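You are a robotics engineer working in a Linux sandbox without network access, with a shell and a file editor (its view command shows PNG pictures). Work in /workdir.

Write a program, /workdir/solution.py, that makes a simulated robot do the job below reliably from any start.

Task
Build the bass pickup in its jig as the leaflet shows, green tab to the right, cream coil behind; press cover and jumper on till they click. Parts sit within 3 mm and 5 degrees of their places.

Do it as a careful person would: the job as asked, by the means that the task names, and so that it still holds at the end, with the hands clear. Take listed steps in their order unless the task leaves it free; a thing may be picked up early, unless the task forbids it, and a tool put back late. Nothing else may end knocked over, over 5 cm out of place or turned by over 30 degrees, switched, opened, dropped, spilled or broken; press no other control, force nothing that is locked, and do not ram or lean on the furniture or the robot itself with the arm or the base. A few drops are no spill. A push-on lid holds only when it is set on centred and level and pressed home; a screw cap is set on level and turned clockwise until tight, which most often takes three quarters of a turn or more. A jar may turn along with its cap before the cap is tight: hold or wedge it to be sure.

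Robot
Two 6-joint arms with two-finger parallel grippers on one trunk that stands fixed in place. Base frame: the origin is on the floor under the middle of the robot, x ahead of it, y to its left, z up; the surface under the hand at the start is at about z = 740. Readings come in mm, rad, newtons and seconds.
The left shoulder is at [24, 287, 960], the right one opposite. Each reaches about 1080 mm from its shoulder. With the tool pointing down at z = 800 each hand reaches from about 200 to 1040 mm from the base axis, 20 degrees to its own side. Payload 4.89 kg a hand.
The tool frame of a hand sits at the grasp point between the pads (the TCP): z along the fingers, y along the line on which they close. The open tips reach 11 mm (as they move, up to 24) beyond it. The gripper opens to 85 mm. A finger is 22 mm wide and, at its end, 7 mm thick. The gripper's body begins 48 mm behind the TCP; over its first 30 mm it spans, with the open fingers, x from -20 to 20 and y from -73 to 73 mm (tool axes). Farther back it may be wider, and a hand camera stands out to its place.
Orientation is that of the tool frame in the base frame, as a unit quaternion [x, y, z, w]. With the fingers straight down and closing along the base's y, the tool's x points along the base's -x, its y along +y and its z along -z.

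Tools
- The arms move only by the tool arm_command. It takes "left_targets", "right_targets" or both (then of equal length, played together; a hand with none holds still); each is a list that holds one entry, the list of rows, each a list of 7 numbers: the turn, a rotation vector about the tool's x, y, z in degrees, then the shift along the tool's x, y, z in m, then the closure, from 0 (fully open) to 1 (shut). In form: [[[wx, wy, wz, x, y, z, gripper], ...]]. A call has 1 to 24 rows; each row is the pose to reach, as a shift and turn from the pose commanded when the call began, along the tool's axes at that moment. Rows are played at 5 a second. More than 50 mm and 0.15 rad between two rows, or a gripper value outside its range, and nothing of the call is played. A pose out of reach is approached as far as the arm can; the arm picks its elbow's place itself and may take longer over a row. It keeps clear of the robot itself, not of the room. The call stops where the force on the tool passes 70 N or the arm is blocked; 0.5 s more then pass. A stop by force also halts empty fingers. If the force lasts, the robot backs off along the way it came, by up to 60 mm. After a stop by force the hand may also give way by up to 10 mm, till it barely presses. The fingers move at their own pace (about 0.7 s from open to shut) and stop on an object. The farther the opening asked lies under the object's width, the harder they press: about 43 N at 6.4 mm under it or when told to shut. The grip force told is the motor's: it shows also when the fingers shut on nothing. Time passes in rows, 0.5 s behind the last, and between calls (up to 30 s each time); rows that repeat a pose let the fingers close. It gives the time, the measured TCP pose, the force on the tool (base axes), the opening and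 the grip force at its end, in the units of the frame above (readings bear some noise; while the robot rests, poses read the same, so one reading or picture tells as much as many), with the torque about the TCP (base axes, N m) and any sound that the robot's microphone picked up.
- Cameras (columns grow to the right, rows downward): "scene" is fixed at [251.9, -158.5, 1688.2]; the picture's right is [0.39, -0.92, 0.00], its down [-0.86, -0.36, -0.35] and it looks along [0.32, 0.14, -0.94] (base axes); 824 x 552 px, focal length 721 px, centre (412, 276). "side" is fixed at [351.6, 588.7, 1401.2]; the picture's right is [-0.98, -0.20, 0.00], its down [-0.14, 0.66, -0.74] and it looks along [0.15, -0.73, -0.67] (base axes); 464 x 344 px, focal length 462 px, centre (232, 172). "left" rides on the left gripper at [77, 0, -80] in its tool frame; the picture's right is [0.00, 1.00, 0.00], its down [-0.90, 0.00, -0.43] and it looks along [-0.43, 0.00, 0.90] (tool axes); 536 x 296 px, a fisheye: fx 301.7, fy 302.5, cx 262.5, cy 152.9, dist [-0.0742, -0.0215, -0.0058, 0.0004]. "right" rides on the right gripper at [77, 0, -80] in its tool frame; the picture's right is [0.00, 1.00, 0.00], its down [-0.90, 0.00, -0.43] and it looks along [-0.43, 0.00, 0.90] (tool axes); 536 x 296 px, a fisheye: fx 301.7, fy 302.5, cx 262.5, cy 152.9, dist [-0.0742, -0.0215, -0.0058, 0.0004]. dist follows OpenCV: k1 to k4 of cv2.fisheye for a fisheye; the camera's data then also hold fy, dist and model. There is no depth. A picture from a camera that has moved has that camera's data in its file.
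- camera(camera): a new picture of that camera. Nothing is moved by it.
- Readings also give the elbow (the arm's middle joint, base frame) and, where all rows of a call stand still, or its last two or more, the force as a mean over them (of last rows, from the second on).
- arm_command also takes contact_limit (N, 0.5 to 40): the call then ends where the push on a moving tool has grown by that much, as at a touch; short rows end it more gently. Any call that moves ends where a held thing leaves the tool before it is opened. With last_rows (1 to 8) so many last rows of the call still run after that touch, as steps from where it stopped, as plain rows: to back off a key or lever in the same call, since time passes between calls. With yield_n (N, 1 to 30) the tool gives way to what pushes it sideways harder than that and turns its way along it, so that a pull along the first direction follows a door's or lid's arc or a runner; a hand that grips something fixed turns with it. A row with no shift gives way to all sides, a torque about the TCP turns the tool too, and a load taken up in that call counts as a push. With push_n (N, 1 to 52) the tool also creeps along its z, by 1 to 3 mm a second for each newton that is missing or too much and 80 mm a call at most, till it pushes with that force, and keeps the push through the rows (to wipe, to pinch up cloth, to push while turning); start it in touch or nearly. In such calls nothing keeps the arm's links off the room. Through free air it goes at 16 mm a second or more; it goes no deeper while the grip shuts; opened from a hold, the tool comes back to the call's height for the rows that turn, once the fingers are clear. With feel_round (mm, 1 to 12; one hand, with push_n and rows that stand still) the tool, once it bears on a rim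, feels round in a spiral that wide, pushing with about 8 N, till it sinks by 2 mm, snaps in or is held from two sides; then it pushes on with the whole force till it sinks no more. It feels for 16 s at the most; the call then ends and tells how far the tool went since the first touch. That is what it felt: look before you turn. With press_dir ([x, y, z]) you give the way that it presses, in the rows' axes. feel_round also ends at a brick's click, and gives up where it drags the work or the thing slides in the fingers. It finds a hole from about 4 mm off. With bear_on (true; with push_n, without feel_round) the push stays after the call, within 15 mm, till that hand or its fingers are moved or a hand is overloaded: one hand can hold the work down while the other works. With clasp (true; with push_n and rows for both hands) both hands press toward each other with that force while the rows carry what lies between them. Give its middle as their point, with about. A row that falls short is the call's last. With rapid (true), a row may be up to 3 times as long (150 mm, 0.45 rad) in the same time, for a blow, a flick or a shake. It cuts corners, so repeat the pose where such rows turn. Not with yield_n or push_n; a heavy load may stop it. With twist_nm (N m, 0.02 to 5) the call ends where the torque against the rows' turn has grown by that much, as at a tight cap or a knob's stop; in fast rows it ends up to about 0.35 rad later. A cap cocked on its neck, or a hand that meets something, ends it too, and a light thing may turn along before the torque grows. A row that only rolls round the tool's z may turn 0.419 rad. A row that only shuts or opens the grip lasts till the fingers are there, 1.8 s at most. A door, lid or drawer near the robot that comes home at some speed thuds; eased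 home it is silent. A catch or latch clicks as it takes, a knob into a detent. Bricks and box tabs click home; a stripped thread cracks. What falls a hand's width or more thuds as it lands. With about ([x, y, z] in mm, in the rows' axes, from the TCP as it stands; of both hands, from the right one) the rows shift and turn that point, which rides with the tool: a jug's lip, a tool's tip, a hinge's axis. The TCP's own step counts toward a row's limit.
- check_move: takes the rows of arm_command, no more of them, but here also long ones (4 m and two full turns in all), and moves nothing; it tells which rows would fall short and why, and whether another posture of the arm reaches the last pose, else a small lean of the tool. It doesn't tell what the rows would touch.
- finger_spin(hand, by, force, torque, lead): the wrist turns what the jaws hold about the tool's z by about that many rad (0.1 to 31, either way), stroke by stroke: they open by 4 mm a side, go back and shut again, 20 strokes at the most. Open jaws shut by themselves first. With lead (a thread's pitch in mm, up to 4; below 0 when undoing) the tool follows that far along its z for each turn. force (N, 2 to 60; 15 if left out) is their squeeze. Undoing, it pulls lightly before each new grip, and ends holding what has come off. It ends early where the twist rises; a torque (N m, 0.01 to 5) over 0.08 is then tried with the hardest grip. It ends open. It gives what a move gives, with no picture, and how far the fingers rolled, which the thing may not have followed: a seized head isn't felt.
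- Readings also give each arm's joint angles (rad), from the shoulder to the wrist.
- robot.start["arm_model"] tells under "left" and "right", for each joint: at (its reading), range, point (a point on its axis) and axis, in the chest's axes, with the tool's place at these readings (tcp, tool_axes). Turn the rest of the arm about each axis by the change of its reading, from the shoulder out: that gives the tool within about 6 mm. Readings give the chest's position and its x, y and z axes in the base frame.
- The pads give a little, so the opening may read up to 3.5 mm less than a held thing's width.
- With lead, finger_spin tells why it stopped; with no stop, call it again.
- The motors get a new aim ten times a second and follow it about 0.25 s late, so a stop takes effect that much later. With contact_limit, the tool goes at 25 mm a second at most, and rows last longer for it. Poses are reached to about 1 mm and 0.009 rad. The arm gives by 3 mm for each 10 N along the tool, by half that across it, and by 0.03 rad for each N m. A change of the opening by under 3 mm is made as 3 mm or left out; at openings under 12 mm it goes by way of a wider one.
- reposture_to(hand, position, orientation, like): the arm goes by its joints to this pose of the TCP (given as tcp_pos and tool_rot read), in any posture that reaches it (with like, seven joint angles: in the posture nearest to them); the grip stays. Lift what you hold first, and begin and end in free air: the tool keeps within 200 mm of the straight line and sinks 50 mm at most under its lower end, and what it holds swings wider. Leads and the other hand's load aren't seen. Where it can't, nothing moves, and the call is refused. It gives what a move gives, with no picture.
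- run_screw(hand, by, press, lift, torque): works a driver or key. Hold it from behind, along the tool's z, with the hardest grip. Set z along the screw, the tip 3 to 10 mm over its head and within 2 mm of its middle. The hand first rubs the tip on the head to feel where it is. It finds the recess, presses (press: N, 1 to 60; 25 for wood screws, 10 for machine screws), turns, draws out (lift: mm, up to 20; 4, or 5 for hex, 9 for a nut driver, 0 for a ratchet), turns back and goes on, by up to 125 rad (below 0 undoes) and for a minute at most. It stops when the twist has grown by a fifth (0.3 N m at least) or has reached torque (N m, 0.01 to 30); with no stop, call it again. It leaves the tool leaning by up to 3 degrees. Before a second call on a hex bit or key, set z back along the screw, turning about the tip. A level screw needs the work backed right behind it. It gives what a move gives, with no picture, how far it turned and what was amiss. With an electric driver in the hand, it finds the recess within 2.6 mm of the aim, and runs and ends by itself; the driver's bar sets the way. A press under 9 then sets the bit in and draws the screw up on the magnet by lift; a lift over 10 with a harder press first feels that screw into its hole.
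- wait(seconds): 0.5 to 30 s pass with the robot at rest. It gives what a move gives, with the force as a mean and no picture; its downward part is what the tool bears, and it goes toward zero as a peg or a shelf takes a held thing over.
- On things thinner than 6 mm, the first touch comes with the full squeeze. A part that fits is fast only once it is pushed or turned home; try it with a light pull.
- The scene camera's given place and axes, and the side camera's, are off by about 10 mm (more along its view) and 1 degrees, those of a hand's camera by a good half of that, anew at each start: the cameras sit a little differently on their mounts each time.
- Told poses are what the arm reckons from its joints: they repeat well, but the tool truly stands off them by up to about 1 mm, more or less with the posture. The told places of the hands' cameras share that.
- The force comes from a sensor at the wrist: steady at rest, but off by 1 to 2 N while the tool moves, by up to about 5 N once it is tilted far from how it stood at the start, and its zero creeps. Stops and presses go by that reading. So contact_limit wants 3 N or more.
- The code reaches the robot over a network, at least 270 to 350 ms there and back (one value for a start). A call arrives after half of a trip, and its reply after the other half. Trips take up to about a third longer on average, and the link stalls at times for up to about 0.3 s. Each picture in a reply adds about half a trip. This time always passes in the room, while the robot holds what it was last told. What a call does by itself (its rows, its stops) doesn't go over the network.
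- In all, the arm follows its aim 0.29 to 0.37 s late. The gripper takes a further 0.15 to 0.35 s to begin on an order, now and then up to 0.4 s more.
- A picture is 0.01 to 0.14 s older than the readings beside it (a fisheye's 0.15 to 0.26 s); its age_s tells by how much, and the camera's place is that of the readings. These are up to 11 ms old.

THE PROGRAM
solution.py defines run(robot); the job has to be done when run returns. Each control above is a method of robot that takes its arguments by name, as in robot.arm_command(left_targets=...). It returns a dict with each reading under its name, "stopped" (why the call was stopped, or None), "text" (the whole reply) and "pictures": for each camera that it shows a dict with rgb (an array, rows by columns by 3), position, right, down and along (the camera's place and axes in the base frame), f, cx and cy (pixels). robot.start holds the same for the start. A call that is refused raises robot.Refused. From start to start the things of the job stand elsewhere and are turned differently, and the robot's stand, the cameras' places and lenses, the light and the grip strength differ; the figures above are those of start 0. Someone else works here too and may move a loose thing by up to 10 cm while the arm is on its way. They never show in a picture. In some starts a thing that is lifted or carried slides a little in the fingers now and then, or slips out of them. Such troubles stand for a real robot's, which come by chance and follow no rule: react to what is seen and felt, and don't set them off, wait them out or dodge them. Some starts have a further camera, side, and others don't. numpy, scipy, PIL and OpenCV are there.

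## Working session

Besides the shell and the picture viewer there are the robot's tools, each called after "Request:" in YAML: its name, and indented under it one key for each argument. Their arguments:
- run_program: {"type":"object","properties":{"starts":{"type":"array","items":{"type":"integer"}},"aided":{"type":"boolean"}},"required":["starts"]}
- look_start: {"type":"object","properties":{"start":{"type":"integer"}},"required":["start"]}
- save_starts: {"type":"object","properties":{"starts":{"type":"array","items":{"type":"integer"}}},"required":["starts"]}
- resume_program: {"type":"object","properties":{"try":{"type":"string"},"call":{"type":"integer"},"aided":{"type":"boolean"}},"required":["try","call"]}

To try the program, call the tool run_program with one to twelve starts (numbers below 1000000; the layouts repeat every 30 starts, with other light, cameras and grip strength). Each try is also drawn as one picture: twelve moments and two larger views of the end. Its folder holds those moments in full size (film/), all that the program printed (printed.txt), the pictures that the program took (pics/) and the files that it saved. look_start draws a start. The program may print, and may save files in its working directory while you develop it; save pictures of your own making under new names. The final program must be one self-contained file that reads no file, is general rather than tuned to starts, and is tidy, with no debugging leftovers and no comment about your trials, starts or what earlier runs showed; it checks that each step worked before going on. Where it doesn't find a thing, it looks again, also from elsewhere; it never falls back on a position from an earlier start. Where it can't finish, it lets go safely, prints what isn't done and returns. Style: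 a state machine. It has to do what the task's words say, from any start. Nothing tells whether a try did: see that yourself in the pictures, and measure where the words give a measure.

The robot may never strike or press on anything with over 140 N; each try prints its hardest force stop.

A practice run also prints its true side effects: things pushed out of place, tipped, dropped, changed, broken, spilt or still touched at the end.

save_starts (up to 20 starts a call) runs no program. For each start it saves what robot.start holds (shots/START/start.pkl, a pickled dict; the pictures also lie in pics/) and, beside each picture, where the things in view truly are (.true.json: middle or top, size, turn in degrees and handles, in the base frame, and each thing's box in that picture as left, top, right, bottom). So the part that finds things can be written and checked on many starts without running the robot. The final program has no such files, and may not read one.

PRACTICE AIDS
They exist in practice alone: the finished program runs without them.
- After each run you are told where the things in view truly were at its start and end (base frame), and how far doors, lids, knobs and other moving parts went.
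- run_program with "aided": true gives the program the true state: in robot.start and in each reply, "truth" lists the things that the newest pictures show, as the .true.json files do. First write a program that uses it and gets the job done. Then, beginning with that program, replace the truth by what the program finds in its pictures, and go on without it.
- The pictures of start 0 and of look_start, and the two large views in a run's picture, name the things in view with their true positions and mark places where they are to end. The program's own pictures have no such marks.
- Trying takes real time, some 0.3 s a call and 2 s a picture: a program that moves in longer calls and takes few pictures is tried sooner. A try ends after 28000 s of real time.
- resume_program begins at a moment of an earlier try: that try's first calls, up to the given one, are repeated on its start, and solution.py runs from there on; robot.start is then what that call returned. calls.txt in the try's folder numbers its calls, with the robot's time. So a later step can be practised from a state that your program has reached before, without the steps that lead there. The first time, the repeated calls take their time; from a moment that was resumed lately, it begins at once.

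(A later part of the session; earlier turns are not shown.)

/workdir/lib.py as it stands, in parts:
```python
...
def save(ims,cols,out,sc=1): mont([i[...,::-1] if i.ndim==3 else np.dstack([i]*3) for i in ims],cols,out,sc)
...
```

Request:
run_program:
  starts: [1024,1025,1026,1027,1028,1029,1030,1031,1032,1033,1034,1035]
  aided: false

```text
start 1024: the program ran to its end; ended at 940 s after 442 calls; force stops 0; side effects: none; picture: runs/042_start1024/film.png
truly, at the start (base frame, mm): brass base plate middle [507.0, 32.0, 759.0], turned -83.0 degrees; bar magnet middle [552.0, 249.0, 753.0], turned -100.0 degrees; cream wound coil middle [681.0, -97.0, 746.0], turned 103.0 degrees; black wound coil middle [574.0, -146.0, 746.0], turned -91.0 degrees; steel pole piece middle [539.0, 174.0, 751.0], turned -125.0 degrees; steel pole piece middle [528.0, -158.0, 751.0], turned 106.0 degrees; steel pole piece middle [702.0, 312.0, 751.0], turned 122.0 degrees; steel pole piece middle [410.0, -75.0, 751.0], turned 176.0 degrees; steel pole piece middle [618.0, -34.0, 751.0], turned -130.0 degrees; steel pole piece middle [571.0, 171.0, 751.0], turned -155.0 degrees; steel pole piece middle [724.0, 85.0, 751.0], turned 109.0 degrees; steel pole piece middle [597.0, -73.0, 751.0], turned -39.0 degrees; black pickup cover middle [703.0, 241.0, 750.0], turned -91.0 degrees; red jumper middle [511.0, -76.0, 746.0], turned -33.0 degrees; tuner plate middle [561.0, -288.0, 746.0], turned -94.0 degrees; white polish bottle middle [499.0, 423.0, 788.0], turned -90.0 degrees
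truly, at the end (base frame, mm): brass base plate middle [635.0, 50.0, 766.0], turned -90.0 degrees; bar magnet middle [635.0, 60.0, 759.0], turned -90.0 degrees; cream wound coil middle [646.0, 61.0, 768.0], turned 90.0 degrees; black wound coil middle [624.0, 61.0, 768.0], turned -90.0 degrees; steel pole piece middle [646.0, 70.0, 768.0], turned -120.0 degrees; steel pole piece middle [624.0, 70.0, 768.0], turned 90.0 degrees; steel pole piece middle [646.0, 52.0, 768.0], turned 120.0 degrees; steel pole piece middle [624.0, 32.0, 768.0], turned 152.0 degrees; steel pole piece middle [624.0, 89.0, 768.0], turned 69.0 degrees; steel pole piece middle [646.0, 89.0, 768.0], turned 62.0 degrees; steel pole piece middle [646.0, 32.0, 768.0], turned 118.0 degrees; steel pole piece middle [624.0, 51.0, 768.0], turned -67.0 degrees; black pickup cover middle [635.0, 60.0, 767.0], turned -90.0 degrees; red jumper middle [635.0, 0.0, 765.0], turned 90.0 degrees; brass slide middle [437.0, 417.0, 769.0], turned -90.0 degrees; amber oil bottle middle [301.0, 417.0, 779.0], turned -90.0 degrees
Setback: the right hand did not get where it was sent (stopped in row 12 (right hand): the held thing left the tool; the commanded pose is now the measured one)
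The pickup is built.

start 1025: the program ran to its end; ended at 1101 s after 519 calls; force stops 0; side effects: none; picture: runs/042_start1025/film.png
truly, at the start (base frame, mm): brass base plate middle [734.0, 221.0, 752.0], turned -75.0 degrees; bar magnet middle [628.0, 245.0, 753.0], turned -99.0 degrees; cream wound coil middle [738.0, -142.0, 746.0], turned -82.0 degrees; black wound coil middle [611.0, -158.0, 746.0], turned -102.0 degrees; steel pole piece middle [600.0, -65.0, 751.0], turned -71.0 degrees; steel pole piece middle [614.0, 155.0, 751.0], turned -132.0 degrees; steel pole piece middle [759.0, 26.0, 751.0], turned -54.0 degrees; steel pole piece middle [492.0, 204.0, 751.0], turned 135.0 degrees; steel pole piece middle [758.0, -25.0, 751.0], turned 63.0 degrees; steel pole piece middle [662.0, -99.0, 751.0], turned -63.0 degrees; steel pole piece middle [569.0, 74.0, 751.0], turned 74.0 degrees; steel pole piece middle [568.0, 140.0, 751.0], turned 72.0 degrees; black pickup cover middle [503.0, 305.0, 750.0], turned 93.0 degrees; red jumper middle [484.0, 170.0, 746.0], turned -135.0 degrees; black paste jar middle [661.0, 423.0, 761.0], turned -90.0 degrees; blue wax stick middle [607.0, 417.0, 771.0], turned -90.0 degrees
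truly, at the end (base frame, mm): brass base plate middle [685.0, 50.0, 766.0], turned -90.0 degrees; bar magnet middle [686.0, 59.0, 759.0], turned 90.0 degrees; cream wound coil middle [697.0, 59.0, 768.0], turned -90.0 degrees; black wound coil middle [675.0, 59.0, 768.0], turned -90.0 degrees; steel pole piece middle [674.0, 69.0, 768.0], turned -90.0 degrees; steel pole piece middle [696.0, 88.0, 768.0], turned -122.0 degrees; steel pole piece middle [696.0, 31.0, 768.0], turned -149.0 degrees; steel pole piece middle [675.0, 31.0, 768.0], turned 150.0 degrees; steel pole piece middle [674.0, 50.0, 768.0], turned 52.0 degrees; steel pole piece middle [675.0, 88.0, 768.0], turned 98.0 degrees; steel pole piece middle [696.0, 69.0, 768.0], turned 90.0 degrees; steel pole piece middle [696.0, 50.0, 768.0], turned 92.0 degrees; black pickup cover middle [685.0, 60.0, 767.0], turned 90.0 degrees; red jumper middle [685.0, 0.0, 765.0], turned 89.0 degrees; amber oil bottle middle [351.0, 417.0, 779.0], turned -90.0 degrees; red pick tin middle [419.0, 423.0, 753.0], turned -90.0 degrees
Setback: the right hand did not get where it was sent (stopped in row 11 (right hand): the held thing left the tool; the commanded pose is now the measured one)
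Setback: the cream coil is not on its seat
Setback: the left hand did not get where it was sent (stopped in row 15 (left hand): the held thing left the tool; the commanded pose is now the measured one)
The pickup is built.

start 1026: the program ran to its end; ended at 789 s after 392 calls; force stops 0; side effects: none; picture: runs/042_start1026/film.png
truly, at the start (base frame, mm): brass base plate middle [560.0, 191.0, 763.0], turned -85.0 degrees; bar magnet middle [499.0, 196.0, 753.0], turned -86.0 degrees; cream wound coil middle [659.0, -102.0, 746.0], turned 72.0 degrees; black wound coil middle [566.0, -183.0, 746.0], turned 140.0 degrees; steel pole piece middle [597.0, -124.0, 751.0], turned -165.0 degrees; steel pole piece middle [669.0, 55.0, 751.0], turned 31.0 degrees; steel pole piece middle [501.0, 68.0, 751.0], turned 19.0 degrees; steel pole piece middle [544.0, -258.0, 751.0], turned 24.0 degrees; steel pole piece middle [447.0, 123.0, 751.0], turned 58.0 degrees; steel pole piece middle [470.0, -146.0, 751.0], turned -36.0 degrees; steel pole piece middle [416.0, 235.0, 751.0], turned 46.0 degrees; steel pole piece middle [376.0, 111.0, 751.0], turned -40.0 degrees; black pickup cover middle [650.0, 208.0, 750.0], turned -90.0 degrees; red jumper middle [391.0, -108.0, 746.0], turned 160.0 degrees; black paste jar middle [561.0, 373.0, 761.0], turned -90.0 degrees; blue wax stick middle [507.0, 367.0, 771.0], turned -90.0 degrees
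truly, at the end (base frame, mm): brass base plate middle [585.0, 0.0, 766.0], turned -90.0 degrees; bar magnet middle [585.0, 9.0, 759.0], turned 90.0 degrees; cream wound coil middle [596.0, 10.0, 768.0], turned 90.0 degrees; black wound coil middle [574.0, 9.0, 768.0], turned 90.0 degrees; steel pole piece middle [574.0, 19.0, 768.0], turned 2.0 degrees; steel pole piece middle [596.0, 19.0, 768.0], turned 48.0 degrees; steel pole piece middle [574.0, -19.0, 768.0], turned 55.0 degrees; steel pole piece middle [574.0, 0.0, 768.0], turned 32.0 degrees; steel pole piece middle [596.0, -18.0, 768.0], turned 71.0 degrees; steel pole piece middle [574.0, 37.0, 768.0], turned -60.0 degrees; steel pole piece middle [596.0, 0.0, 768.0], turned -120.0 degrees; steel pole piece middle [596.0, 38.0, 768.0], turned -1.0 degrees; black pickup cover middle [585.0, 10.0, 767.0], turned -90.0 degrees; red jumper middle [585.0, -50.0, 765.0], turned 90.0 degrees; brass bush middle [411.0, -520.0, 757.0], turned -90.0 degrees; brass bush middle [411.0, -470.0, 757.0], turned -90.0 degrees
The pickup is built.

start 1027: the program ran to its end; ended at 811 s after 387 calls; force stops 0; side effects: none; picture: runs/042_start1027/film.png
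truly, at the start (base frame, mm): brass base plate middle [557.0, 138.0, 763.0], turned -90.0 degrees; bar magnet middle [506.0, 145.0, 753.0], turned -87.0 degrees; cream wound coil middle [634.0, -264.0, 746.0], turned 71.0 degrees; black wound coil middle [500.0, -213.0, 746.0], turned -58.0 degrees; steel pole piece middle [743.0, 217.0, 751.0], turned -173.0 degrees; steel pole piece middle [400.0, -266.0, 751.0], turned -96.0 degrees; steel pole piece middle [490.0, -26.0, 751.0], turned 45.0 degrees; steel pole piece middle [458.0, 37.0, 751.0], turned 148.0 degrees; steel pole piece middle [624.0, 67.0, 751.0], turned 167.0 degrees; steel pole piece middle [507.0, -125.0, 751.0], turned 25.0 degrees; steel pole piece middle [376.0, -157.0, 751.0], turned -19.0 degrees; steel pole piece middle [499.0, -298.0, 751.0], turned -127.0 degrees; black pickup cover middle [652.0, 144.0, 750.0], turned -89.0 degrees; red jumper middle [483.0, 73.0, 746.0], turned 170.0 degrees; blue wax stick middle [507.0, 317.0, 771.0], turned -90.0 degrees; black paste jar middle [561.0, 323.0, 761.0], turned -90.0 degrees
truly, at the end (base frame, mm): brass base plate middle [585.0, -50.0, 766.0], turned -90.0 degrees; bar magnet middle [585.0, -40.0, 759.0], turned -90.0 degrees; cream wound coil middle [596.0, -40.0, 768.0], turned 90.0 degrees; black wound coil middle [574.0, -41.0, 768.0], turned -90.0 degrees; steel pole piece middle [596.0, -69.0, 768.0], turned 177.0 degrees; steel pole piece middle [574.0, -12.0, 768.0], turned 91.0 degrees; steel pole piece middle [596.0, -12.0, 768.0], turned 17.0 degrees; steel pole piece middle [596.0, -31.0, 768.0], turned 152.0 degrees; steel pole piece middle [596.0, -50.0, 768.0], turned 180.0 degrees; steel pole piece middle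 [574.0, -69.0, 768.0], turned 178.0 degrees; steel pole piece middle [574.0, -31.0, 768.0], turned -27.0 degrees; steel pole piece middle [574.0, -50.0, 768.0], turned -118.0 degrees; black pickup cover middle [585.0, -40.0, 767.0], turned -90.0 degrees; red jumper middle [585.0, -100.0, 765.0], turned 90.0 degrees; brass bush middle [411.0, -520.0, 757.0], turned -90.0 degrees; walnut care case middle [397.0, 474.0, 764.0], turned -90.0 degrees
The pickup is built.

start 1028: the program ran to its end; ended at 1655 s after 786 calls; force stops 0; side effects: none; picture: runs/042_start1028/film.png
truly, at the start (base frame, mm): brass base plate middle [478.0, 143.0, 759.0], turned -179.0 degrees; bar magnet middle [504.0, 249.0, 753.0], turned -85.0 degrees; cream wound coil middle [635.0, -81.0, 746.0], turned 120.0 degrees; black wound coil middle [535.0, -124.0, 746.0], turned -79.0 degrees; steel pole piece middle [659.0, 114.0, 751.0], turned 89.0 degrees; steel pole piece middle [482.0, -52.0, 751.0], turned -171.0 degrees; steel pole piece middle [481.0, 62.0, 751.0], turned 113.0 degrees; steel pole piece middle [431.0, 296.0, 751.0], turned -106.0 degrees; steel pole piece middle [446.0, 202.0, 751.0], turned 103.0 degrees; steel pole piece middle [515.0, 95.0, 751.0], turned 42.0 degrees; steel pole piece middle [515.0, -34.0, 751.0], turned -131.0 degrees; steel pole piece middle [450.0, -136.0, 751.0], turned 64.0 degrees; black pickup cover middle [643.0, 246.0, 750.0], turned -93.0 degrees; red jumper middle [545.0, -53.0, 746.0], turned 92.0 degrees; black paste jar middle [561.0, 423.0, 761.0], turned -90.0 degrees; blue wax stick middle [507.0, 417.0, 771.0], turned -90.0 degrees
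truly, at the end (base frame, mm): brass base plate middle [585.0, 50.0, 766.0], turned -90.0 degrees; bar magnet middle [585.0, 61.0, 759.0], turned -90.0 degrees; cream wound coil middle [596.0, 61.0, 768.0], turned 91.0 degrees; black wound coil middle [511.0, 42.0, 755.0], turned 9.0 degrees; steel pole piece middle [575.0, 50.0, 768.0], turned 119.0 degrees; steel pole piece middle [596.0, 89.0, 768.0], turned 148.0 degrees; steel pole piece middle [596.0, 32.0, 768.0], turned 93.0 degrees; steel pole piece middle [575.0, 32.0, 768.0], turned -108.0 degrees; steel pole piece middle [574.0, 89.0, 768.0], turned 121.0 degrees; steel pole piece middle [574.0, 69.0, 768.0], turned -119.0 degrees; steel pole piece middle [596.0, 51.0, 768.0], turned -148.0 degrees; steel pole piece middle [596.0, 70.0, 768.0], turned 30.0 degrees; black pickup cover middle [484.0, 3.0, 759.0], turned -82.0 degrees; red jumper middle [545.0, -53.0, 746.0], turned 92.0 degrees; white polish bottle middle [449.0, 423.0, 788.0], turned -90.0 degrees; brass slide middle [387.0, 417.0, 769.0], turned -90.0 degrees
Setback: the pole piece does not go home
Setback: the fingers met something on their way to the pole piece
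Setback: the fingers met something on their way to the pole piece
Setback: the fingers met something on their way to the pole piece
Setback: the fingers met something on their way to the pole piece
Setback: the cover does not go home
Setback: the cover is not at its place
Setback: the cover is not at its place
Setback: the cover is not at its place
Setback: the cover is not at its place
Setback: the cover is not at its place
Setback: the cover is not at its place
Setback: the cover is not at its place
Setback: the cover is not at its place
Not done: cover, jumper

start 1029: the program ran to its end; ended at 775 s after 375 calls; force stops 0; side effects: none; picture: runs/042_start1029/film.png
truly, at the start (base frame, mm): brass base plate middle [557.0, 138.0, 763.0], turned -90.0 degrees; bar magnet middle [488.0, 150.0, 753.0], turned -94.0 degrees; cream wound coil middle [652.0, -273.0, 746.0], turned 116.0 degrees; black wound coil middle [557.0, -196.0, 746.0], turned -88.0 degrees; steel pole piece middle [483.0, -97.0, 751.0], turned -111.0 degrees; steel pole piece middle [380.0, -12.0, 751.0], turned -121.0 degrees; steel pole piece middle [692.0, 205.0, 751.0], turned 121.0 degrees; steel pole piece middle [508.0, -54.0, 751.0], turned -166.0 degrees; steel pole piece middle [409.0, 187.0, 751.0], turned 151.0 degrees; steel pole piece middle [380.0, -87.0, 751.0], turned 161.0 degrees; steel pole piece middle [487.0, 59.0, 751.0], turned 144.0 degrees; steel pole piece middle [621.0, -162.0, 751.0], turned -8.0 degrees; black pickup cover middle [645.0, 127.0, 750.0], turned -97.0 degrees; red jumper middle [518.0, -195.0, 746.0], turned 176.0 degrees; care kit leaflet middle [724.0, 548.0, 873.0], turned -90.0 degrees; black paste jar middle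 [561.0, 323.0, 761.0], turned -90.0 degrees
truly, at the end (base frame, mm): brass base plate middle [585.0, -50.0, 766.0], turned -90.0 degrees; bar magnet middle [585.0, -40.0, 759.0], turned -90.0 degrees; cream wound coil middle [597.0, -41.0, 768.0], turned 90.0 degrees; black wound coil middle [575.0, -40.0, 768.0], turned -90.0 degrees; steel pole piece middle [575.0, -31.0, 768.0], turned -152.0 degrees; steel pole piece middle [596.0, -12.0, 768.0], turned -150.0 degrees; steel pole piece middle [597.0, -50.0, 768.0], turned 120.0 degrees; steel pole piece middle [575.0, -69.0, 768.0], turned 162.0 degrees; steel pole piece middle [597.0, -31.0, 768.0], turned -11.0 degrees; steel pole piece middle [575.0, -49.0, 768.0], turned 153.0 degrees; steel pole piece middle [597.0, -69.0, 768.0], turned -177.0 degrees; steel pole piece middle [574.0, -12.0, 768.0], turned -29.0 degrees; black pickup cover middle [585.0, -40.0, 767.0], turned -90.0 degrees; red jumper middle [585.0, -100.0, 765.0], turned -90.0 degrees; brass bush middle [411.0, -520.0, 757.0], turned -90.0 degrees; walnut care case middle [397.0, 474.0, 764.0], turned -90.0 degrees
Setback: the right hand did not get where it was sent (stopped in row 8 (right hand): the held thing left the tool; the commanded pose is now the measured one)
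The pickup is built.

start 1030: the program ran to its end; ended at 861 s after 417 calls; force stops 0; side effects: none; picture: runs/042_start1030/film.png
truly, at the start (base frame, mm): brass base plate middle [670.0, 283.0, 758.0], turned -93.0 degrees; bar magnet middle [619.0, 195.0, 753.0], turned -91.0 degrees; cream wound coil middle [765.0, -113.0, 746.0], turned -85.0 degrees; black wound coil middle [677.0, -172.0, 746.0], turned -91.0 degrees; steel pole piece middle [568.0, -91.0, 751.0], turned -94.0 degrees; steel pole piece middle [632.0, -132.0, 751.0], turned 49.0 degrees; steel pole piece middle [634.0, -7.0, 751.0], turned 163.0 degrees; steel pole piece middle [769.0, -8.0, 751.0], turned -43.0 degrees; steel pole piece middle [586.0, 24.0, 751.0], turned -23.0 degrees; steel pole piece middle [465.0, 59.0, 751.0], turned 58.0 degrees; steel pole piece middle [590.0, -11.0, 751.0], turned -34.0 degrees; steel pole piece middle [678.0, -245.0, 751.0], turned 28.0 degrees; black pickup cover middle [753.0, 166.0, 750.0], turned 92.0 degrees; red jumper middle [768.0, 86.0, 746.0], turned -5.0 degrees; white polish bottle middle [549.0, 373.0, 788.0], turned -90.0 degrees; blue wax stick middle [607.0, 367.0, 771.0], turned -90.0 degrees
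truly, at the end (base frame, mm): brass base plate middle [685.0, 0.0, 766.0], turned -90.0 degrees; bar magnet middle [685.0, 10.0, 759.0], turned 91.0 degrees; cream wound coil middle [696.0, 10.0, 768.0], turned -90.0 degrees; black wound coil middle [674.0, 10.0, 768.0], turned -90.0 degrees; steel pole piece middle [674.0, 0.0, 768.0], turned -114.0 degrees; steel pole piece middle [674.0, 19.0, 768.0], turned 28.0 degrees; steel pole piece middle [696.0, -18.0, 768.0], turned 152.0 degrees; steel pole piece middle [696.0, 38.0, 768.0], turned -61.0 degrees; steel pole piece middle [697.0, 0.0, 768.0], turned -2.0 degrees; steel pole piece middle [696.0, 19.0, 768.0], turned 90.0 degrees; steel pole piece middle [674.0, -19.0, 768.0], turned -57.0 degrees; steel pole piece middle [674.0, 38.0, 768.0], turned 31.0 degrees; black pickup cover middle [685.0, 10.0, 767.0], turned 91.0 degrees; red jumper middle [685.0, -50.0, 765.0], turned 90.0 degrees; amber oil bottle middle [351.0, 367.0, 779.0], turned -90.0 degrees; walnut care case middle [497.0, 524.0, 764.0], turned -90.0 degrees
Setback: the pole piece has slid in the fingers
The pickup is built.

start 1031: the program ran to its end; ended at 921 s after 411 calls; force stops 0; side effects: none; picture: runs/042_start1031/film.png
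truly, at the start (base frame, mm): brass base plate middle [547.0, -122.0, 752.0], turned 121.0 degrees; bar magnet middle [566.0, 143.0, 753.0], turned -90.0 degrees; cream wound coil middle [680.0, -271.0, 746.0], turned -74.0 degrees; black wound coil middle [594.0, -262.0, 746.0], turned -106.0 degrees; steel pole piece middle [419.0, -62.0, 751.0], turned -55.0 degrees; steel pole piece middle [629.0, 85.0, 745.0], turned -179.0 degrees; steel pole piece middle [716.0, 97.0, 751.0], turned 131.0 degrees; steel pole piece middle [707.0, -153.0, 751.0], turned 138.0 degrees; steel pole piece middle [437.0, -315.0, 751.0], turned -80.0 degrees; steel pole piece middle [684.0, 85.0, 751.0], turned -138.0 degrees; steel pole piece middle [643.0, -184.0, 751.0], turned 157.0 degrees; steel pole piece middle [515.0, -312.0, 751.0], turned -139.0 degrees; black pickup cover middle [724.0, 236.0, 750.0], turned 1.0 degrees; red jumper middle [537.0, 18.0, 746.0], turned 162.0 degrees; blue wax stick middle [557.0, 317.0, 771.0], turned -90.0 degrees; white polish bottle middle [499.0, 323.0, 788.0], turned -90.0 degrees
truly, at the end (base frame, mm): brass base plate middle [635.0, -50.0, 766.0], turned -90.0 degrees; bar magnet middle [635.0, -41.0, 759.0], turned -89.0 degrees; cream wound coil middle [646.0, -40.0, 768.0], turned -89.0 degrees; black wound coil middle [624.0, -40.0, 768.0], turned -89.0 degrees; steel pole piece middle [624.0, -12.0, 768.0], turned -92.0 degrees; steel pole piece middle [647.0, -69.0, 768.0], turned 93.0 degrees; steel pole piece middle [646.0, -31.0, 768.0], turned -27.0 degrees; steel pole piece middle [646.0, -12.0, 768.0], turned 119.0 degrees; steel pole piece middle [624.0, -50.0, 768.0], turned -89.0 degrees; steel pole piece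 middle [646.0, -50.0, 768.0], turned 62.0 degrees; steel pole piece middle [625.0, -69.0, 768.0], turned 154.0 degrees; steel pole piece middle [624.0, -31.0, 768.0], turned -147.0 degrees; black pickup cover middle [635.0, -40.0, 767.0], turned -89.0 degrees; red jumper middle [635.0, -100.0, 765.0], turned 90.0 degrees; walnut care case middle [447.0, 474.0, 764.0], turned -90.0 degrees; brass bush middle [461.0, -520.0, 757.0], turned -90.0 degrees
The pickup is built.

start 1032: the program ran to its end; ended at 787 s after 381 calls; force stops 0; side effects: none; picture: runs/042_start1032/film.png
truly, at the start (base frame, mm): brass base plate middle [557.0, 188.0, 763.0], turned -90.0 degrees; bar magnet middle [491.0, 196.0, 753.0], turned -90.0 degrees; cream wound coil middle [640.0, -179.0, 746.0], turned -90.0 degrees; black wound coil middle [553.0, -167.0, 746.0], turned -82.0 degrees; steel pole piece middle [422.0, -263.0, 751.0], turned -36.0 degrees; steel pole piece middle [398.0, 208.0, 751.0], turned 68.0 degrees; steel pole piece middle [470.0, -164.0, 751.0], turned -10.0 degrees; steel pole piece middle [508.0, 13.0, 751.0], turned 131.0 degrees; steel pole piece middle [601.0, -201.0, 751.0], turned -149.0 degrees; steel pole piece middle [607.0, -93.0, 751.0], turned 80.0 degrees; steel pole piece middle [466.0, 51.0, 751.0], turned -103.0 degrees; steel pole piece middle [678.0, -239.0, 751.0], turned -59.0 degrees; black pickup cover middle [486.0, -72.0, 750.0], turned -95.0 degrees; red jumper middle [490.0, -232.0, 746.0], turned -151.0 degrees; tuner plate middle [623.0, -342.0, 746.0], turned -85.0 degrees; tuner plate middle [511.0, -338.0, 746.0], turned -94.0 degrees
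truly, at the end (base frame, mm): brass base plate middle [585.0, 0.0, 766.0], turned -90.0 degrees; bar magnet middle [585.0, 10.0, 759.0], turned -90.0 degrees; cream wound coil middle [596.0, 10.0, 768.0], turned -90.0 degrees; black wound coil middle [574.0, 10.0, 768.0], turned -90.0 degrees; steel pole piece middle [574.0, 38.0, 768.0], turned 152.0 degrees; steel pole piece middle [596.0, 19.0, 768.0], turned 93.0 degrees; steel pole piece middle [574.0, -19.0, 768.0], turned -33.0 degrees; steel pole piece middle [596.0, 0.0, 768.0], turned 152.0 degrees; steel pole piece middle [574.0, 19.0, 768.0], turned -162.0 degrees; steel pole piece middle [574.0, 0.0, 768.0], turned 56.0 degrees; steel pole piece middle [596.0, -19.0, 768.0], turned -70.0 degrees; steel pole piece middle [596.0, 38.0, 768.0], turned -60.0 degrees; black pickup cover middle [585.0, 10.0, 767.0], turned -90.0 degrees; red jumper middle [585.0, -50.0, 765.0], turned -90.0 degrees; brass bush middle [411.0, -520.0, 757.0], turned -90.0 degrees; brass bush middle [411.0, -470.0, 757.0], turned -90.0 degrees
The pickup is built.

start 1033: the program ran to its end; ended at 869 s after 395 calls; force stops 0; side effects: none; picture: runs/042_start1033/film.png
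truly, at the start (base frame, mm): brass base plate middle [503.0, -11.0, 761.0], turned 2.0 degrees; bar magnet middle [541.0, 246.0, 753.0], turned -90.0 degrees; cream wound coil middle [711.0, -66.0, 746.0], turned 78.0 degrees; black wound coil middle [551.0, -115.0, 746.0], turned -93.0 degrees; steel pole piece middle [417.0, 85.0, 751.0], turned 108.0 degrees; steel pole piece middle [535.0, 124.0, 751.0], turned -151.0 degrees; steel pole piece middle [423.0, -167.0, 751.0], turned -19.0 degrees; steel pole piece middle [577.0, 164.0, 751.0], turned 142.0 degrees; steel pole piece middle [538.0, 56.0, 751.0], turned 164.0 degrees; steel pole piece middle [589.0, -191.0, 751.0], turned 41.0 degrees; steel pole piece middle [608.0, -50.0, 751.0], turned 112.0 degrees; steel pole piece middle [544.0, 166.0, 751.0], turned 42.0 degrees; black pickup cover middle [686.0, 212.0, 750.0], turned -94.0 degrees; red jumper middle [776.0, -179.0, 746.0], turned -93.0 degrees; white polish bottle middle [499.0, 423.0, 788.0], turned -90.0 degrees; blue wax stick middle [557.0, 417.0, 771.0], turned -90.0 degrees
truly, at the end (base frame, mm): brass base plate middle [635.0, 50.0, 766.0], turned -90.0 degrees; bar magnet middle [636.0, 61.0, 759.0], turned -90.0 degrees; cream wound coil middle [646.0, 60.0, 768.0], turned 90.0 degrees; black wound coil middle [625.0, 60.0, 768.0], turned -90.0 degrees; steel pole piece middle [646.0, 51.0, 768.0], turned -34.0 degrees; steel pole piece middle [646.0, 70.0, 768.0], turned -138.0 degrees; steel pole piece middle [625.0, 88.0, 768.0], turned -30.0 degrees; steel pole piece middle [646.0, 89.0, 768.0], turned 149.0 degrees; steel pole piece middle [646.0, 31.0, 768.0], turned -169.0 degrees; steel pole piece middle [625.0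, 69.0, 768.0], turned 30.0 degrees; steel pole piece middle [625.0, 50.0, 768.0], turned -93.0 degrees; steel pole piece middle [625.0, 31.0, 768.0], turned 93.0 degrees; black pickup cover middle [635.0, 60.0, 767.0], turned -90.0 degrees; red jumper middle [635.0, 0.0, 765.0], turned -90.0 degrees; brass slide middle [437.0, 417.0, 769.0], turned -90.0 degrees; amber oil bottle middle [301.0, 417.0, 779.0], turned -90.0 degrees
The pickup is built.

start 1034: the program ran to its end; ended at 750 s after 378 calls; force stops 0; side effects: none; picture: runs/042_start1034/film.png
truly, at the start (base frame, mm): brass base plate middle [557.0, 188.0, 763.0], turned -90.0 degrees; bar magnet middle [489.0, 196.0, 753.0], turned -92.0 degrees; cream wound coil middle [625.0, -160.0, 746.0], turned -98.0 degrees; black wound coil middle [515.0, -176.0, 746.0], turned -124.0 degrees; steel pole piece middle [501.0, -82.0, 751.0], turned -167.0 degrees; steel pole piece middle [486.0, 53.0, 751.0], turned 104.0 degrees; steel pole piece middle [373.0, -37.0, 751.0], turned 15.0 degrees; steel pole piece middle [473.0, -97.0, 751.0], turned 66.0 degrees; steel pole piece middle [398.0, 269.0, 751.0], turned -22.0 degrees; steel pole piece middle [706.0, -225.0, 751.0], turned -168.0 degrees; steel pole piece middle [371.0, 183.0, 751.0], turned 45.0 degrees; steel pole piece middle [509.0, -41.0, 751.0], turned -81.0 degrees; black pickup cover middle [647.0, 177.0, 750.0], turned 76.0 degrees; red jumper middle [579.0, -155.0, 746.0], turned 64.0 degrees; black paste jar middle [561.0, 373.0, 761.0], turned -90.0 degrees; tuner plate middle [511.0, -338.0, 746.0], turned -94.0 degrees
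truly, at the end (base frame, mm): brass base plate middle [585.0, 0.0, 766.0], turned -90.0 degrees; bar magnet middle [585.0, 10.0, 759.0], turned 90.0 degrees; cream wound coil middle [596.0, 9.0, 768.0], turned -90.0 degrees; black wound coil middle [575.0, 10.0, 768.0], turned -90.0 degrees; steel pole piece middle [575.0, -19.0, 768.0], turned 157.0 degrees; steel pole piece middle [596.0, 0.0, 768.0], turned 132.0 degrees; steel pole piece middle [575.0, 38.0, 768.0], turned -16.0 degrees; steel pole piece middle [575.0, 19.0, 768.0], turned 90.0 degrees; steel pole piece middle [596.0, -19.0, 768.0], turned -30.0 degrees; steel pole piece middle [596.0, 38.0, 768.0], turned -145.0 degrees; steel pole piece middle [596.0, 19.0, 768.0], turned 60.0 degrees; steel pole piece middle [575.0, 0.0, 768.0], turned -121.0 degrees; black pickup cover middle [585.0, 10.0, 767.0], turned 90.0 degrees; red jumper middle [585.0, -50.0, 765.0], turned 90.0 degrees; brass bush middle [411.0, -520.0, 757.0], turned -90.0 degrees; brass bush middle [411.0, -470.0, 757.0], turned -90.0 degrees
The pickup is built.

start 1035: the program ran to its end; ended at 792 s after 381 calls; force stops 0; side effects: none; picture: runs/042_start1035/film.png
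truly, at the start (base frame, mm): brass base plate middle [557.0, 188.0, 763.0], turned -90.0 degrees; bar magnet middle [481.0, 196.0, 753.0], turned -88.0 degrees; cream wound coil middle [646.0, -158.0, 746.0], turned -76.0 degrees; black wound coil middle [541.0, -194.0, 746.0], turned 58.0 degrees; steel pole piece middle [478.0, 97.0, 751.0], turned -154.0 degrees; steel pole piece middle [464.0, -60.0, 751.0], turned 156.0 degrees; steel pole piece middle [449.0, 56.0, 751.0], turned -17.0 degrees; steel pole piece middle [602.0, 279.0, 751.0], turned -19.0 degrees; steel pole piece middle [640.0, -48.0, 751.0], turned -156.0 degrees; steel pole piece middle [382.0, 60.0, 751.0], turned -87.0 degrees; steel pole piece middle [475.0, -268.0, 751.0], turned -71.0 degrees; steel pole piece middle [490.0, -110.0, 751.0], turned -172.0 degrees; black pickup cover middle [634.0, 186.0, 750.0], turned -102.0 degrees; red jumper middle [481.0, -168.0, 746.0], turned 39.0 degrees; blue wax stick middle [507.0, 367.0, 771.0], turned -90.0 degrees; black paste jar middle [561.0, 373.0, 761.0], turned -90.0 degrees
truly, at the end (base frame, mm): brass base plate middle [585.0, 0.0, 766.0], turned -90.0 degrees; bar magnet middle [585.0, 10.0, 759.0], turned -90.0 degrees; cream wound coil middle [597.0, 9.0, 768.0], turned -90.0 degrees; black wound coil middle [575.0, 9.0, 768.0], turned 90.0 degrees; steel pole piece middle [596.0, 38.0, 768.0], turned -117.0 degrees; steel pole piece middle [575.0, 0.0, 768.0], turned 120.0 degrees; steel pole piece middle [597.0, 19.0, 768.0], turned 68.0 degrees; steel pole piece middle [597.0, 0.0, 768.0], turned -29.0 degrees; steel pole piece middle [596.0, -19.0, 768.0], turned -57.0 degrees; steel pole piece middle [575.0,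 -19.0, 768.0], turned -93.0 degrees; steel pole piece middle [575.0, 19.0, 768.0], turned -56.0 degrees; steel pole piece middle [574.0, 38.0, 768.0], turned -179.0 degrees; black pickup cover middle [585.0, 10.0, 767.0], turned -90.0 degrees; red jumper middle [585.0, -50.0, 765.0], turned 90.0 degrees; brass bush middle [411.0, -520.0, 757.0], turned -90.0 degrees; brass bush middle [411.0, -470.0, 757.0], turned -90.0 degrees
The pickup is built.
```

```bash
cd /workdir && python -c "
from PIL import Image
im=Image.open('runs/042_start1028/film.png');print(im.size)
w=1500; im=im.resize((w,int(im.size[1]*w/im.size[0]))); im.save('v/a.png')"; ls runs/042_start1028/pics | wc -l; ls runs/042_start1028/pics | tr '\n' ' ' | cut -c1-3000; cat dev.py | head -80
```

```text
(1280, 1000)
532
000_left.json 000_left.png 000_right.json 000_right.png 000_scene.json 000_scene.png 000_side.json 000_side.png 005_left.json 005_left.png 008_left.json 008_left.png 010_left.json 010_left.png 013_left.json 013_left.png 015_left.json 015_left.png 018_left.json 018_left.png 020_left.json 020_left.png 028_right.json 028_right.png 031_right.json 031_right.png 033_right.json 033_right.png 036_right.json 036_right.png 038_right.json 038_right.png 041_right.json 041_right.png 043_right.json 043_right.png 050_right.json 050_right.png 052_right.json 052_right.png 055_right.json 055_right.png 057_right.json 057_right.png 060_right.json 060_right.png 062_right.json 062_right.png 066_left.json 066_left.png 069_left.json 069_left.png 071_left.json 071_left.png 073_left.json 073_left.png 076_left.json 076_left.png 078_left.json 078_left.png 082_left.json 082_left.png 084_left.json 084_left.png 090_left.json 090_left.png 093_left.json 093_left.png 107_left.json 107_left.png 109_left.json 109_left.png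 115_left.json 115_left.png 117_left.json 117_left.png 134_right.json 134_right.png 137_right.json 137_right.png 142_right.json 142_right.png 145_right.json 145_right.png 160_right.json 160_right.png 162_right.json 162_right.png 167_right.json 167_right.png 169_right.json 169_right.png 182_right.json 182_right.png 184_right.json 184_right.png 190_right.json 190_right.png 193_right.json 193_right.png 220_right.json 220_right.png 222_right.json 222_right.png 224_right.json 224_right.png 226_right.json 226_right.png 229_right.json 229_right.png 231_right.json 231_right.png 234_left.json 234_left.png 236_left.json 236_left.png 238_left.json 238_left.png 240_left.json 240_left.png 242_left.json 242_left.png 245_left.json 245_left.png 247_left.json 247_left.png 249_left.json 249_left.png 254_left.json 254_left.png 257_left.json 257_left.png 268_left.json 268_left.png 270_left.json 270_left.png 277_left.json 277_left.png 279_left.json 279_left.png 292_left.json 292_left.png 294_left.json 294_left.png 299_left.json 299_left.png 301_left.json 301_left.png 313_left.json 313_left.png 315_left.json 315_left.png 320_left.json 320_left.png 322_left.json 322_left.png 334_left.json 334_left.png 336_left.json 336_left.png 341_left.json 341_left.png 344_left.json 344_left.png 346_left.json 346_left.png 348_left.json 348_left.png 350_left.json 350_left.png 352_left.json 352_left.png 355_right.json 355_right.png 357_right.json 357_right.png 359_right.json 359_right.png 361_right.json 361_right.png 363_right.json 363_right.png 366_right.json 366_right.png 368_right.json 368_right.png 370_right.json 370_right.png 375_right.json 375_right.png 377_right.json 377_right.png 389_right.json 389_right.png 391_right.json 391_right.png 396_right.json 396_right.png 398_right.json 398_right.png 410_right.json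 410_right.png 412_right.json 412_right.png 417_right.json 417_right.png 419_right.json 419_right.png 432_left.json 432_left.png 434_left.json 434_left.png 439_left.json 439_left.png 441_left.
import pickle,os,base64
np.set_printoptions(suppress=True,precision=2,linewidth=170)
def P(T): return np.r_[T[:3,3],heading(T),tilt(T)]
LOG=[]; STATES=[]
RESUME=None
#RESUME#
_look=Hand.look
def look(self):
    import sys
    v=_look(self); got=self.robot.last
    p=dict(got['pictures'][self.side]); p['rgb']=cv2.imencode('.png',p['rgb'])[1]
    f=sys._getframe(1); tags=[]
    while f and len(tags)<3: tags.append(f.f_code.co_name); f=f.f_back
    j=JOB[0]
    LOG.append(dict(tags=tags,side=self.side,pic=p,tool=v.tool,opening=self.opening,mount=self.mount,jig=self.jig,truth=got.get('truth'),
        kind=j.part and j.part.kind.name,pose=j.part and j.part.pose,hold=j.hold,built=len(j.built)))
    print('   look',len(LOG)-1)
    return v
Hand.look=look
JOB=[]
import sys
_fit=fit
def fit(model,guess,views,spreads,reach=8,others=()):
    r=_fit(model,guess,views,spreads,reach,others); who=sys._getframe(1).f_code.co_name
    if who in('check_hold','measure_stack','tip'): print(who[-5:],difference(guess,r[0]),r[1])
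    return r
_refine=refine
def refine(thing,views,ground,reach):
    r=_refine(thing,views,ground,reach)
    if reach>6: print('refine',r.kind.name,difference(thing.pose,r.pose),r.quality)
    return r
_hc=hole_contrast
def hole_contrast(v,p):
    r=_hc(v,p); print('holes',r); return r
_play=Hand._play
def play(self,poses,**o):
    r=_play(self,poses,**o); j=JOB[0]; f=sys._getframe(1); names=[]
    while f and len(names)<6: names.append(f.f_code.co_name); f=f.f_back
    if o and j.steps:
        st=j.steps[0]
        if 'insert' in names: print('felt' if 'push_n' in o else 'down',self.pose[2,3]-j.home[2,3]-st.release,difference(j.home,self.pose),self.force,self.reply['stopped'])
        elif 'press' in names: print('push' if 'push_n' in o else 'touch',o.get('push_n',''),self.pose[2,3]-(self.jig@st.seat@st.press.tool)[2,3],self.force,self.clicked)
    return r
Hand._play=play
_so=Hand.set_opening
def so(self,o):
    _so(self,o)
    if o==0 and sys._getframe(1).f_code.co_name=='close_on': print('grip',self.opening)
Hand.set_opening=so
_det=Job.detour
def det(self,reason): print('Detour',reason); _det(self,reason)
Job.detour=det
_fp=find_parts
def find_parts(*a,**k):
    r=_fp(*a,**k); print('found',', '.join(f"{t.kind.name[:5]}{'|'*bool(t.kind.toppled)} {t.quality:.2f}"+(f' {P(inverse(a[0].bench)@t.pose)}' if k else '') for t in r)); return r
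class Counting:
    def __init__(s,robot): s.r=robot; s.n=0; s.start=robot.start; s.Refused=robot.Refused; s.last=robot.start
    def __getattr__(s,name):
        def call(**k):
            s.n+=1; s.last=getattr(s.r,name)(**k)
            for l in s.last['text'].split('\n'):
                if 'sound' in l.lower() or 'heard' in l.lower(): print('   ~',l)
            return s.last
        return call
KINDS={k.name:k for k in [*globals().values(),*SOUGHT_KINDS] if isinstance(k,Kind)}
def snap(j):
    th=lambda t:(t.kind.name,t.pose,t.quality)
    return dict(hands=[{k:v for k,v in h.__dict__.items() if k not in('robot','reply')} for h in j.hands],hand=j.hand and j.hands.index(j.hand),
      built=len(j.built),bench=j.bench_height,fixtures=[th(t) for t in j.fixtures],loose=[th(t) for t in j.loose],
      part=j.loose.index(j.part) if j.part in j.loose else None,grip=j.grip and (j.grip.width,j.grip.tool,j.grip.fits),hold=j.hold,home=j.home,surveys=j.surveys)
def restore(robot,d):
    r=Counting(robot)
    hs=[]
    for x in d['hands']:
        h=Hand.__new__(Hand); h.__dict__.update(x); h.robot=r; h.reply=robot.start; hs.append(h)
    g=globals(); H=g['Hand']; it=iter(hs); g['Hand']=lambda *a: next(it)
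    r.start=dict(robot.start); r.start.setdefault('chest position',[0,0,960])
    j=_Job(r); g['Hand']=H
    th=lambda t:Thing(KINDS[t[0]],t[1],t[2])
    j.hand=None if d['hand'] is None else j.hands[d['hand']]; j.built,j.steps=j.steps[:d['built']],j.steps[d['built']:]
```

View /workdir/v/a.png

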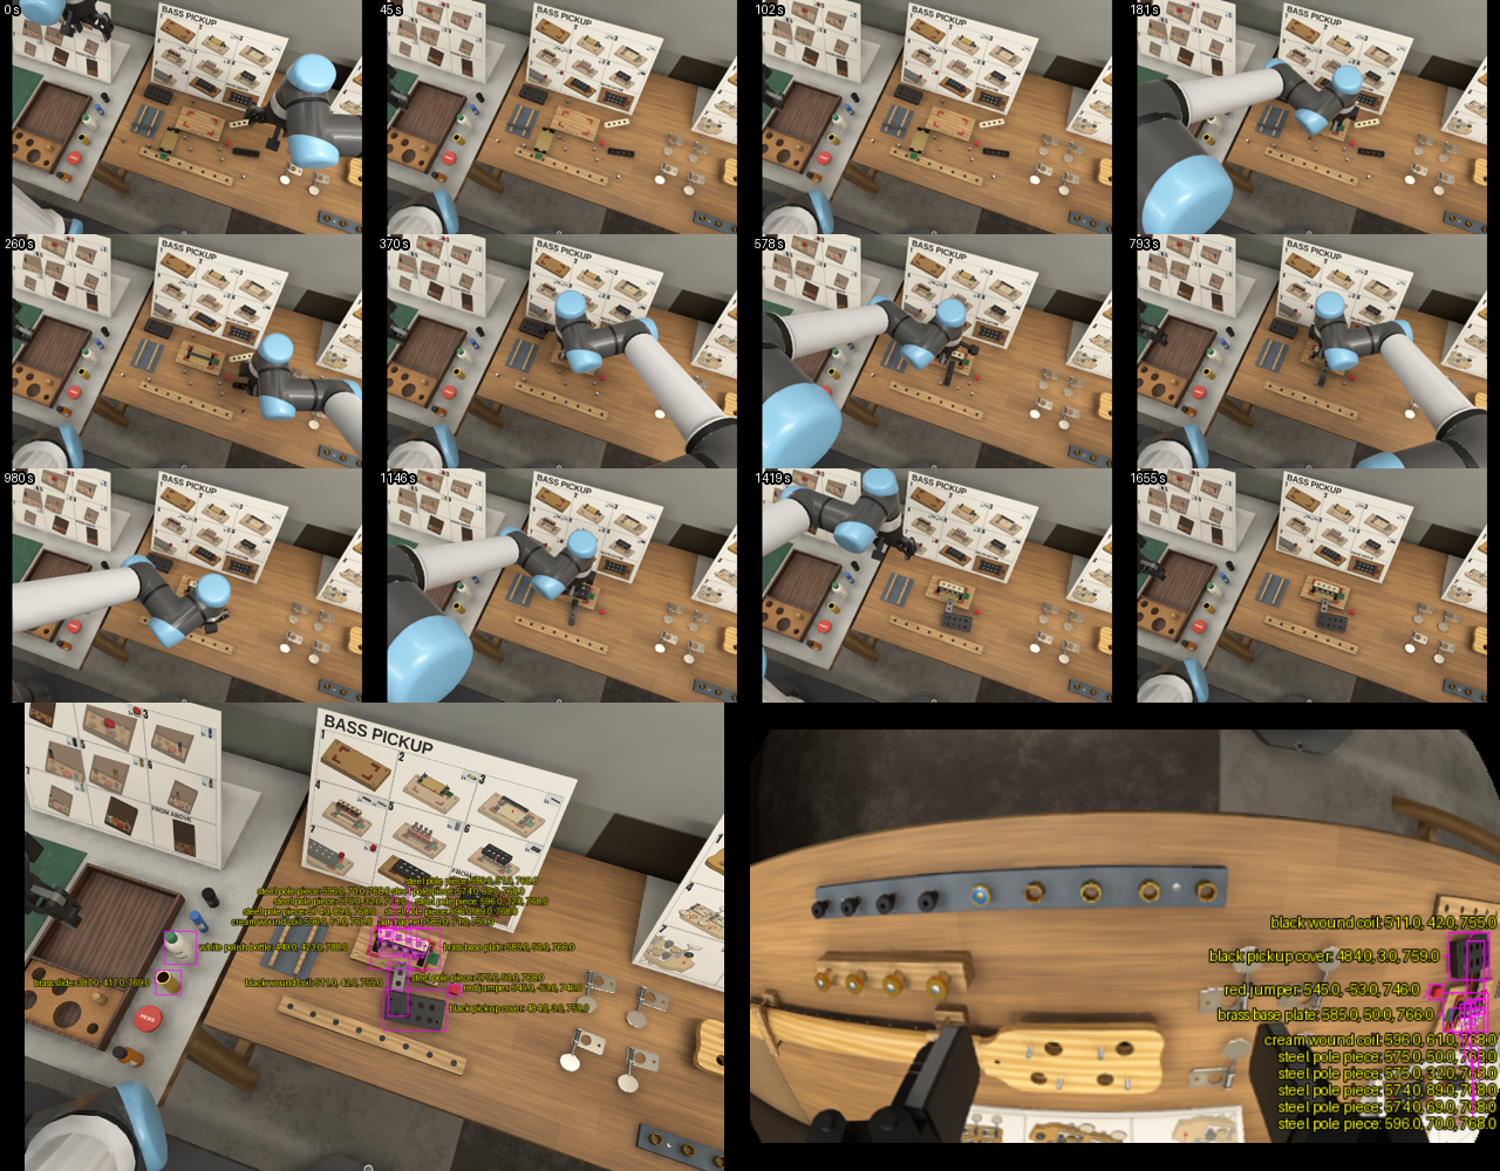

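```bash
cd /workdir && cat > mont.py <<'E'
import sys,glob,cv2,numpy as np
d=sys.argv[1]; ids=sys.argv[2:]
ims=[]
for i in ids:
    f=glob.glob(f'{d}/pics/{int(i):03d}_*.png')[0]
    im=cv2.resize(cv2.imread(f),(500,276)); cv2.putText(im,f.split('/')[-1],(5,18),0,0.6,(0,255,255),2); ims.append(im)
while len(ims)%3: ims.append(np.zeros_like(ims[0]))
cv2.imwrite('v/a.png',np.vstack([np.hstack(ims[k:k+3]) for k in range(0,len(ims),3)]))
E
ls runs/042_start1028/pics/*.png | sed 's/.*\///; s/.png//; s/_left/L/; s/_right/R/' | tr '\n' ' '; python mont.py runs/042_start1028 145 169 193 222 257 279 301 322 344 377 398 419
```

```text
000L 000R 000_scene 000_side 005L 008L 010L 013L 015L 018L 020L 028R 031R 033R 036R 038R 041R 043R 050R 052R 055R 057R 060R 062R 066L 069L 071L 073L 076L 078L 082L 084L 090L 093L 107L 109L 115L 117L 134R 137R 142R 145R 160R 162R 167R 169R 182R 184R 190R 193R 220R 222R 224R 226R 229R 231R 234L 236L 238L 240L 242L 245L 247L 249L 254L 257L 268L 270L 277L 279L 292L 294L 299L 301L 313L 315L 320L 322L 334L 336L 341L 344L 346L 348L 350L 352L 355R 357R 359R 361R 363R 366R 368R 370R 375R 377R 389R 391R 396R 398R 410R 412R 417R 419R 432L 434L 439L 441L 443L 445L 447L 449L 452R 455R 457R 459R 461R 463R 466L 468L 473L 475L 478L 480L 482L 484L 487R 489R 491R 493R 495R 497R 502L 504L 510L 512L 514L 516L 518L 520L 523R 525R 527R 529R 532R 534R 537L 539L 544L 546L 557L 560L 565L 567L 592L 594L 596L 598L 600L 602L 605R 607R 609R 611R 613R 616R 619L 621L 624L 626L 628L 630L 632L 634L 637R 639R 641R 643R 645R 647R 651L 653L 656L 658L 660L 662L 664L 666L 669R 671R 673R 675R 677R 679R 682L 685L 688L 690L 692L 694L 696L 698L 701R 703R 705R 707R 709R 711R 714L 716L 719L 721L 724L 726L 728L 730L 733R 735R 737R 739R 741R 743R 746L 748L 751L 753L 755L 757L 759L 761L 765R 767R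 769R 771R 773R 775R 778L 780L 783L 785L 787L 789L 791L 793L 796R 798R 800R 802R 804R 806R 810L 812L 815L 817L 819L 821L 823L 825L 828R 830R 832R 834R 836R 838R 841L 843L 
```

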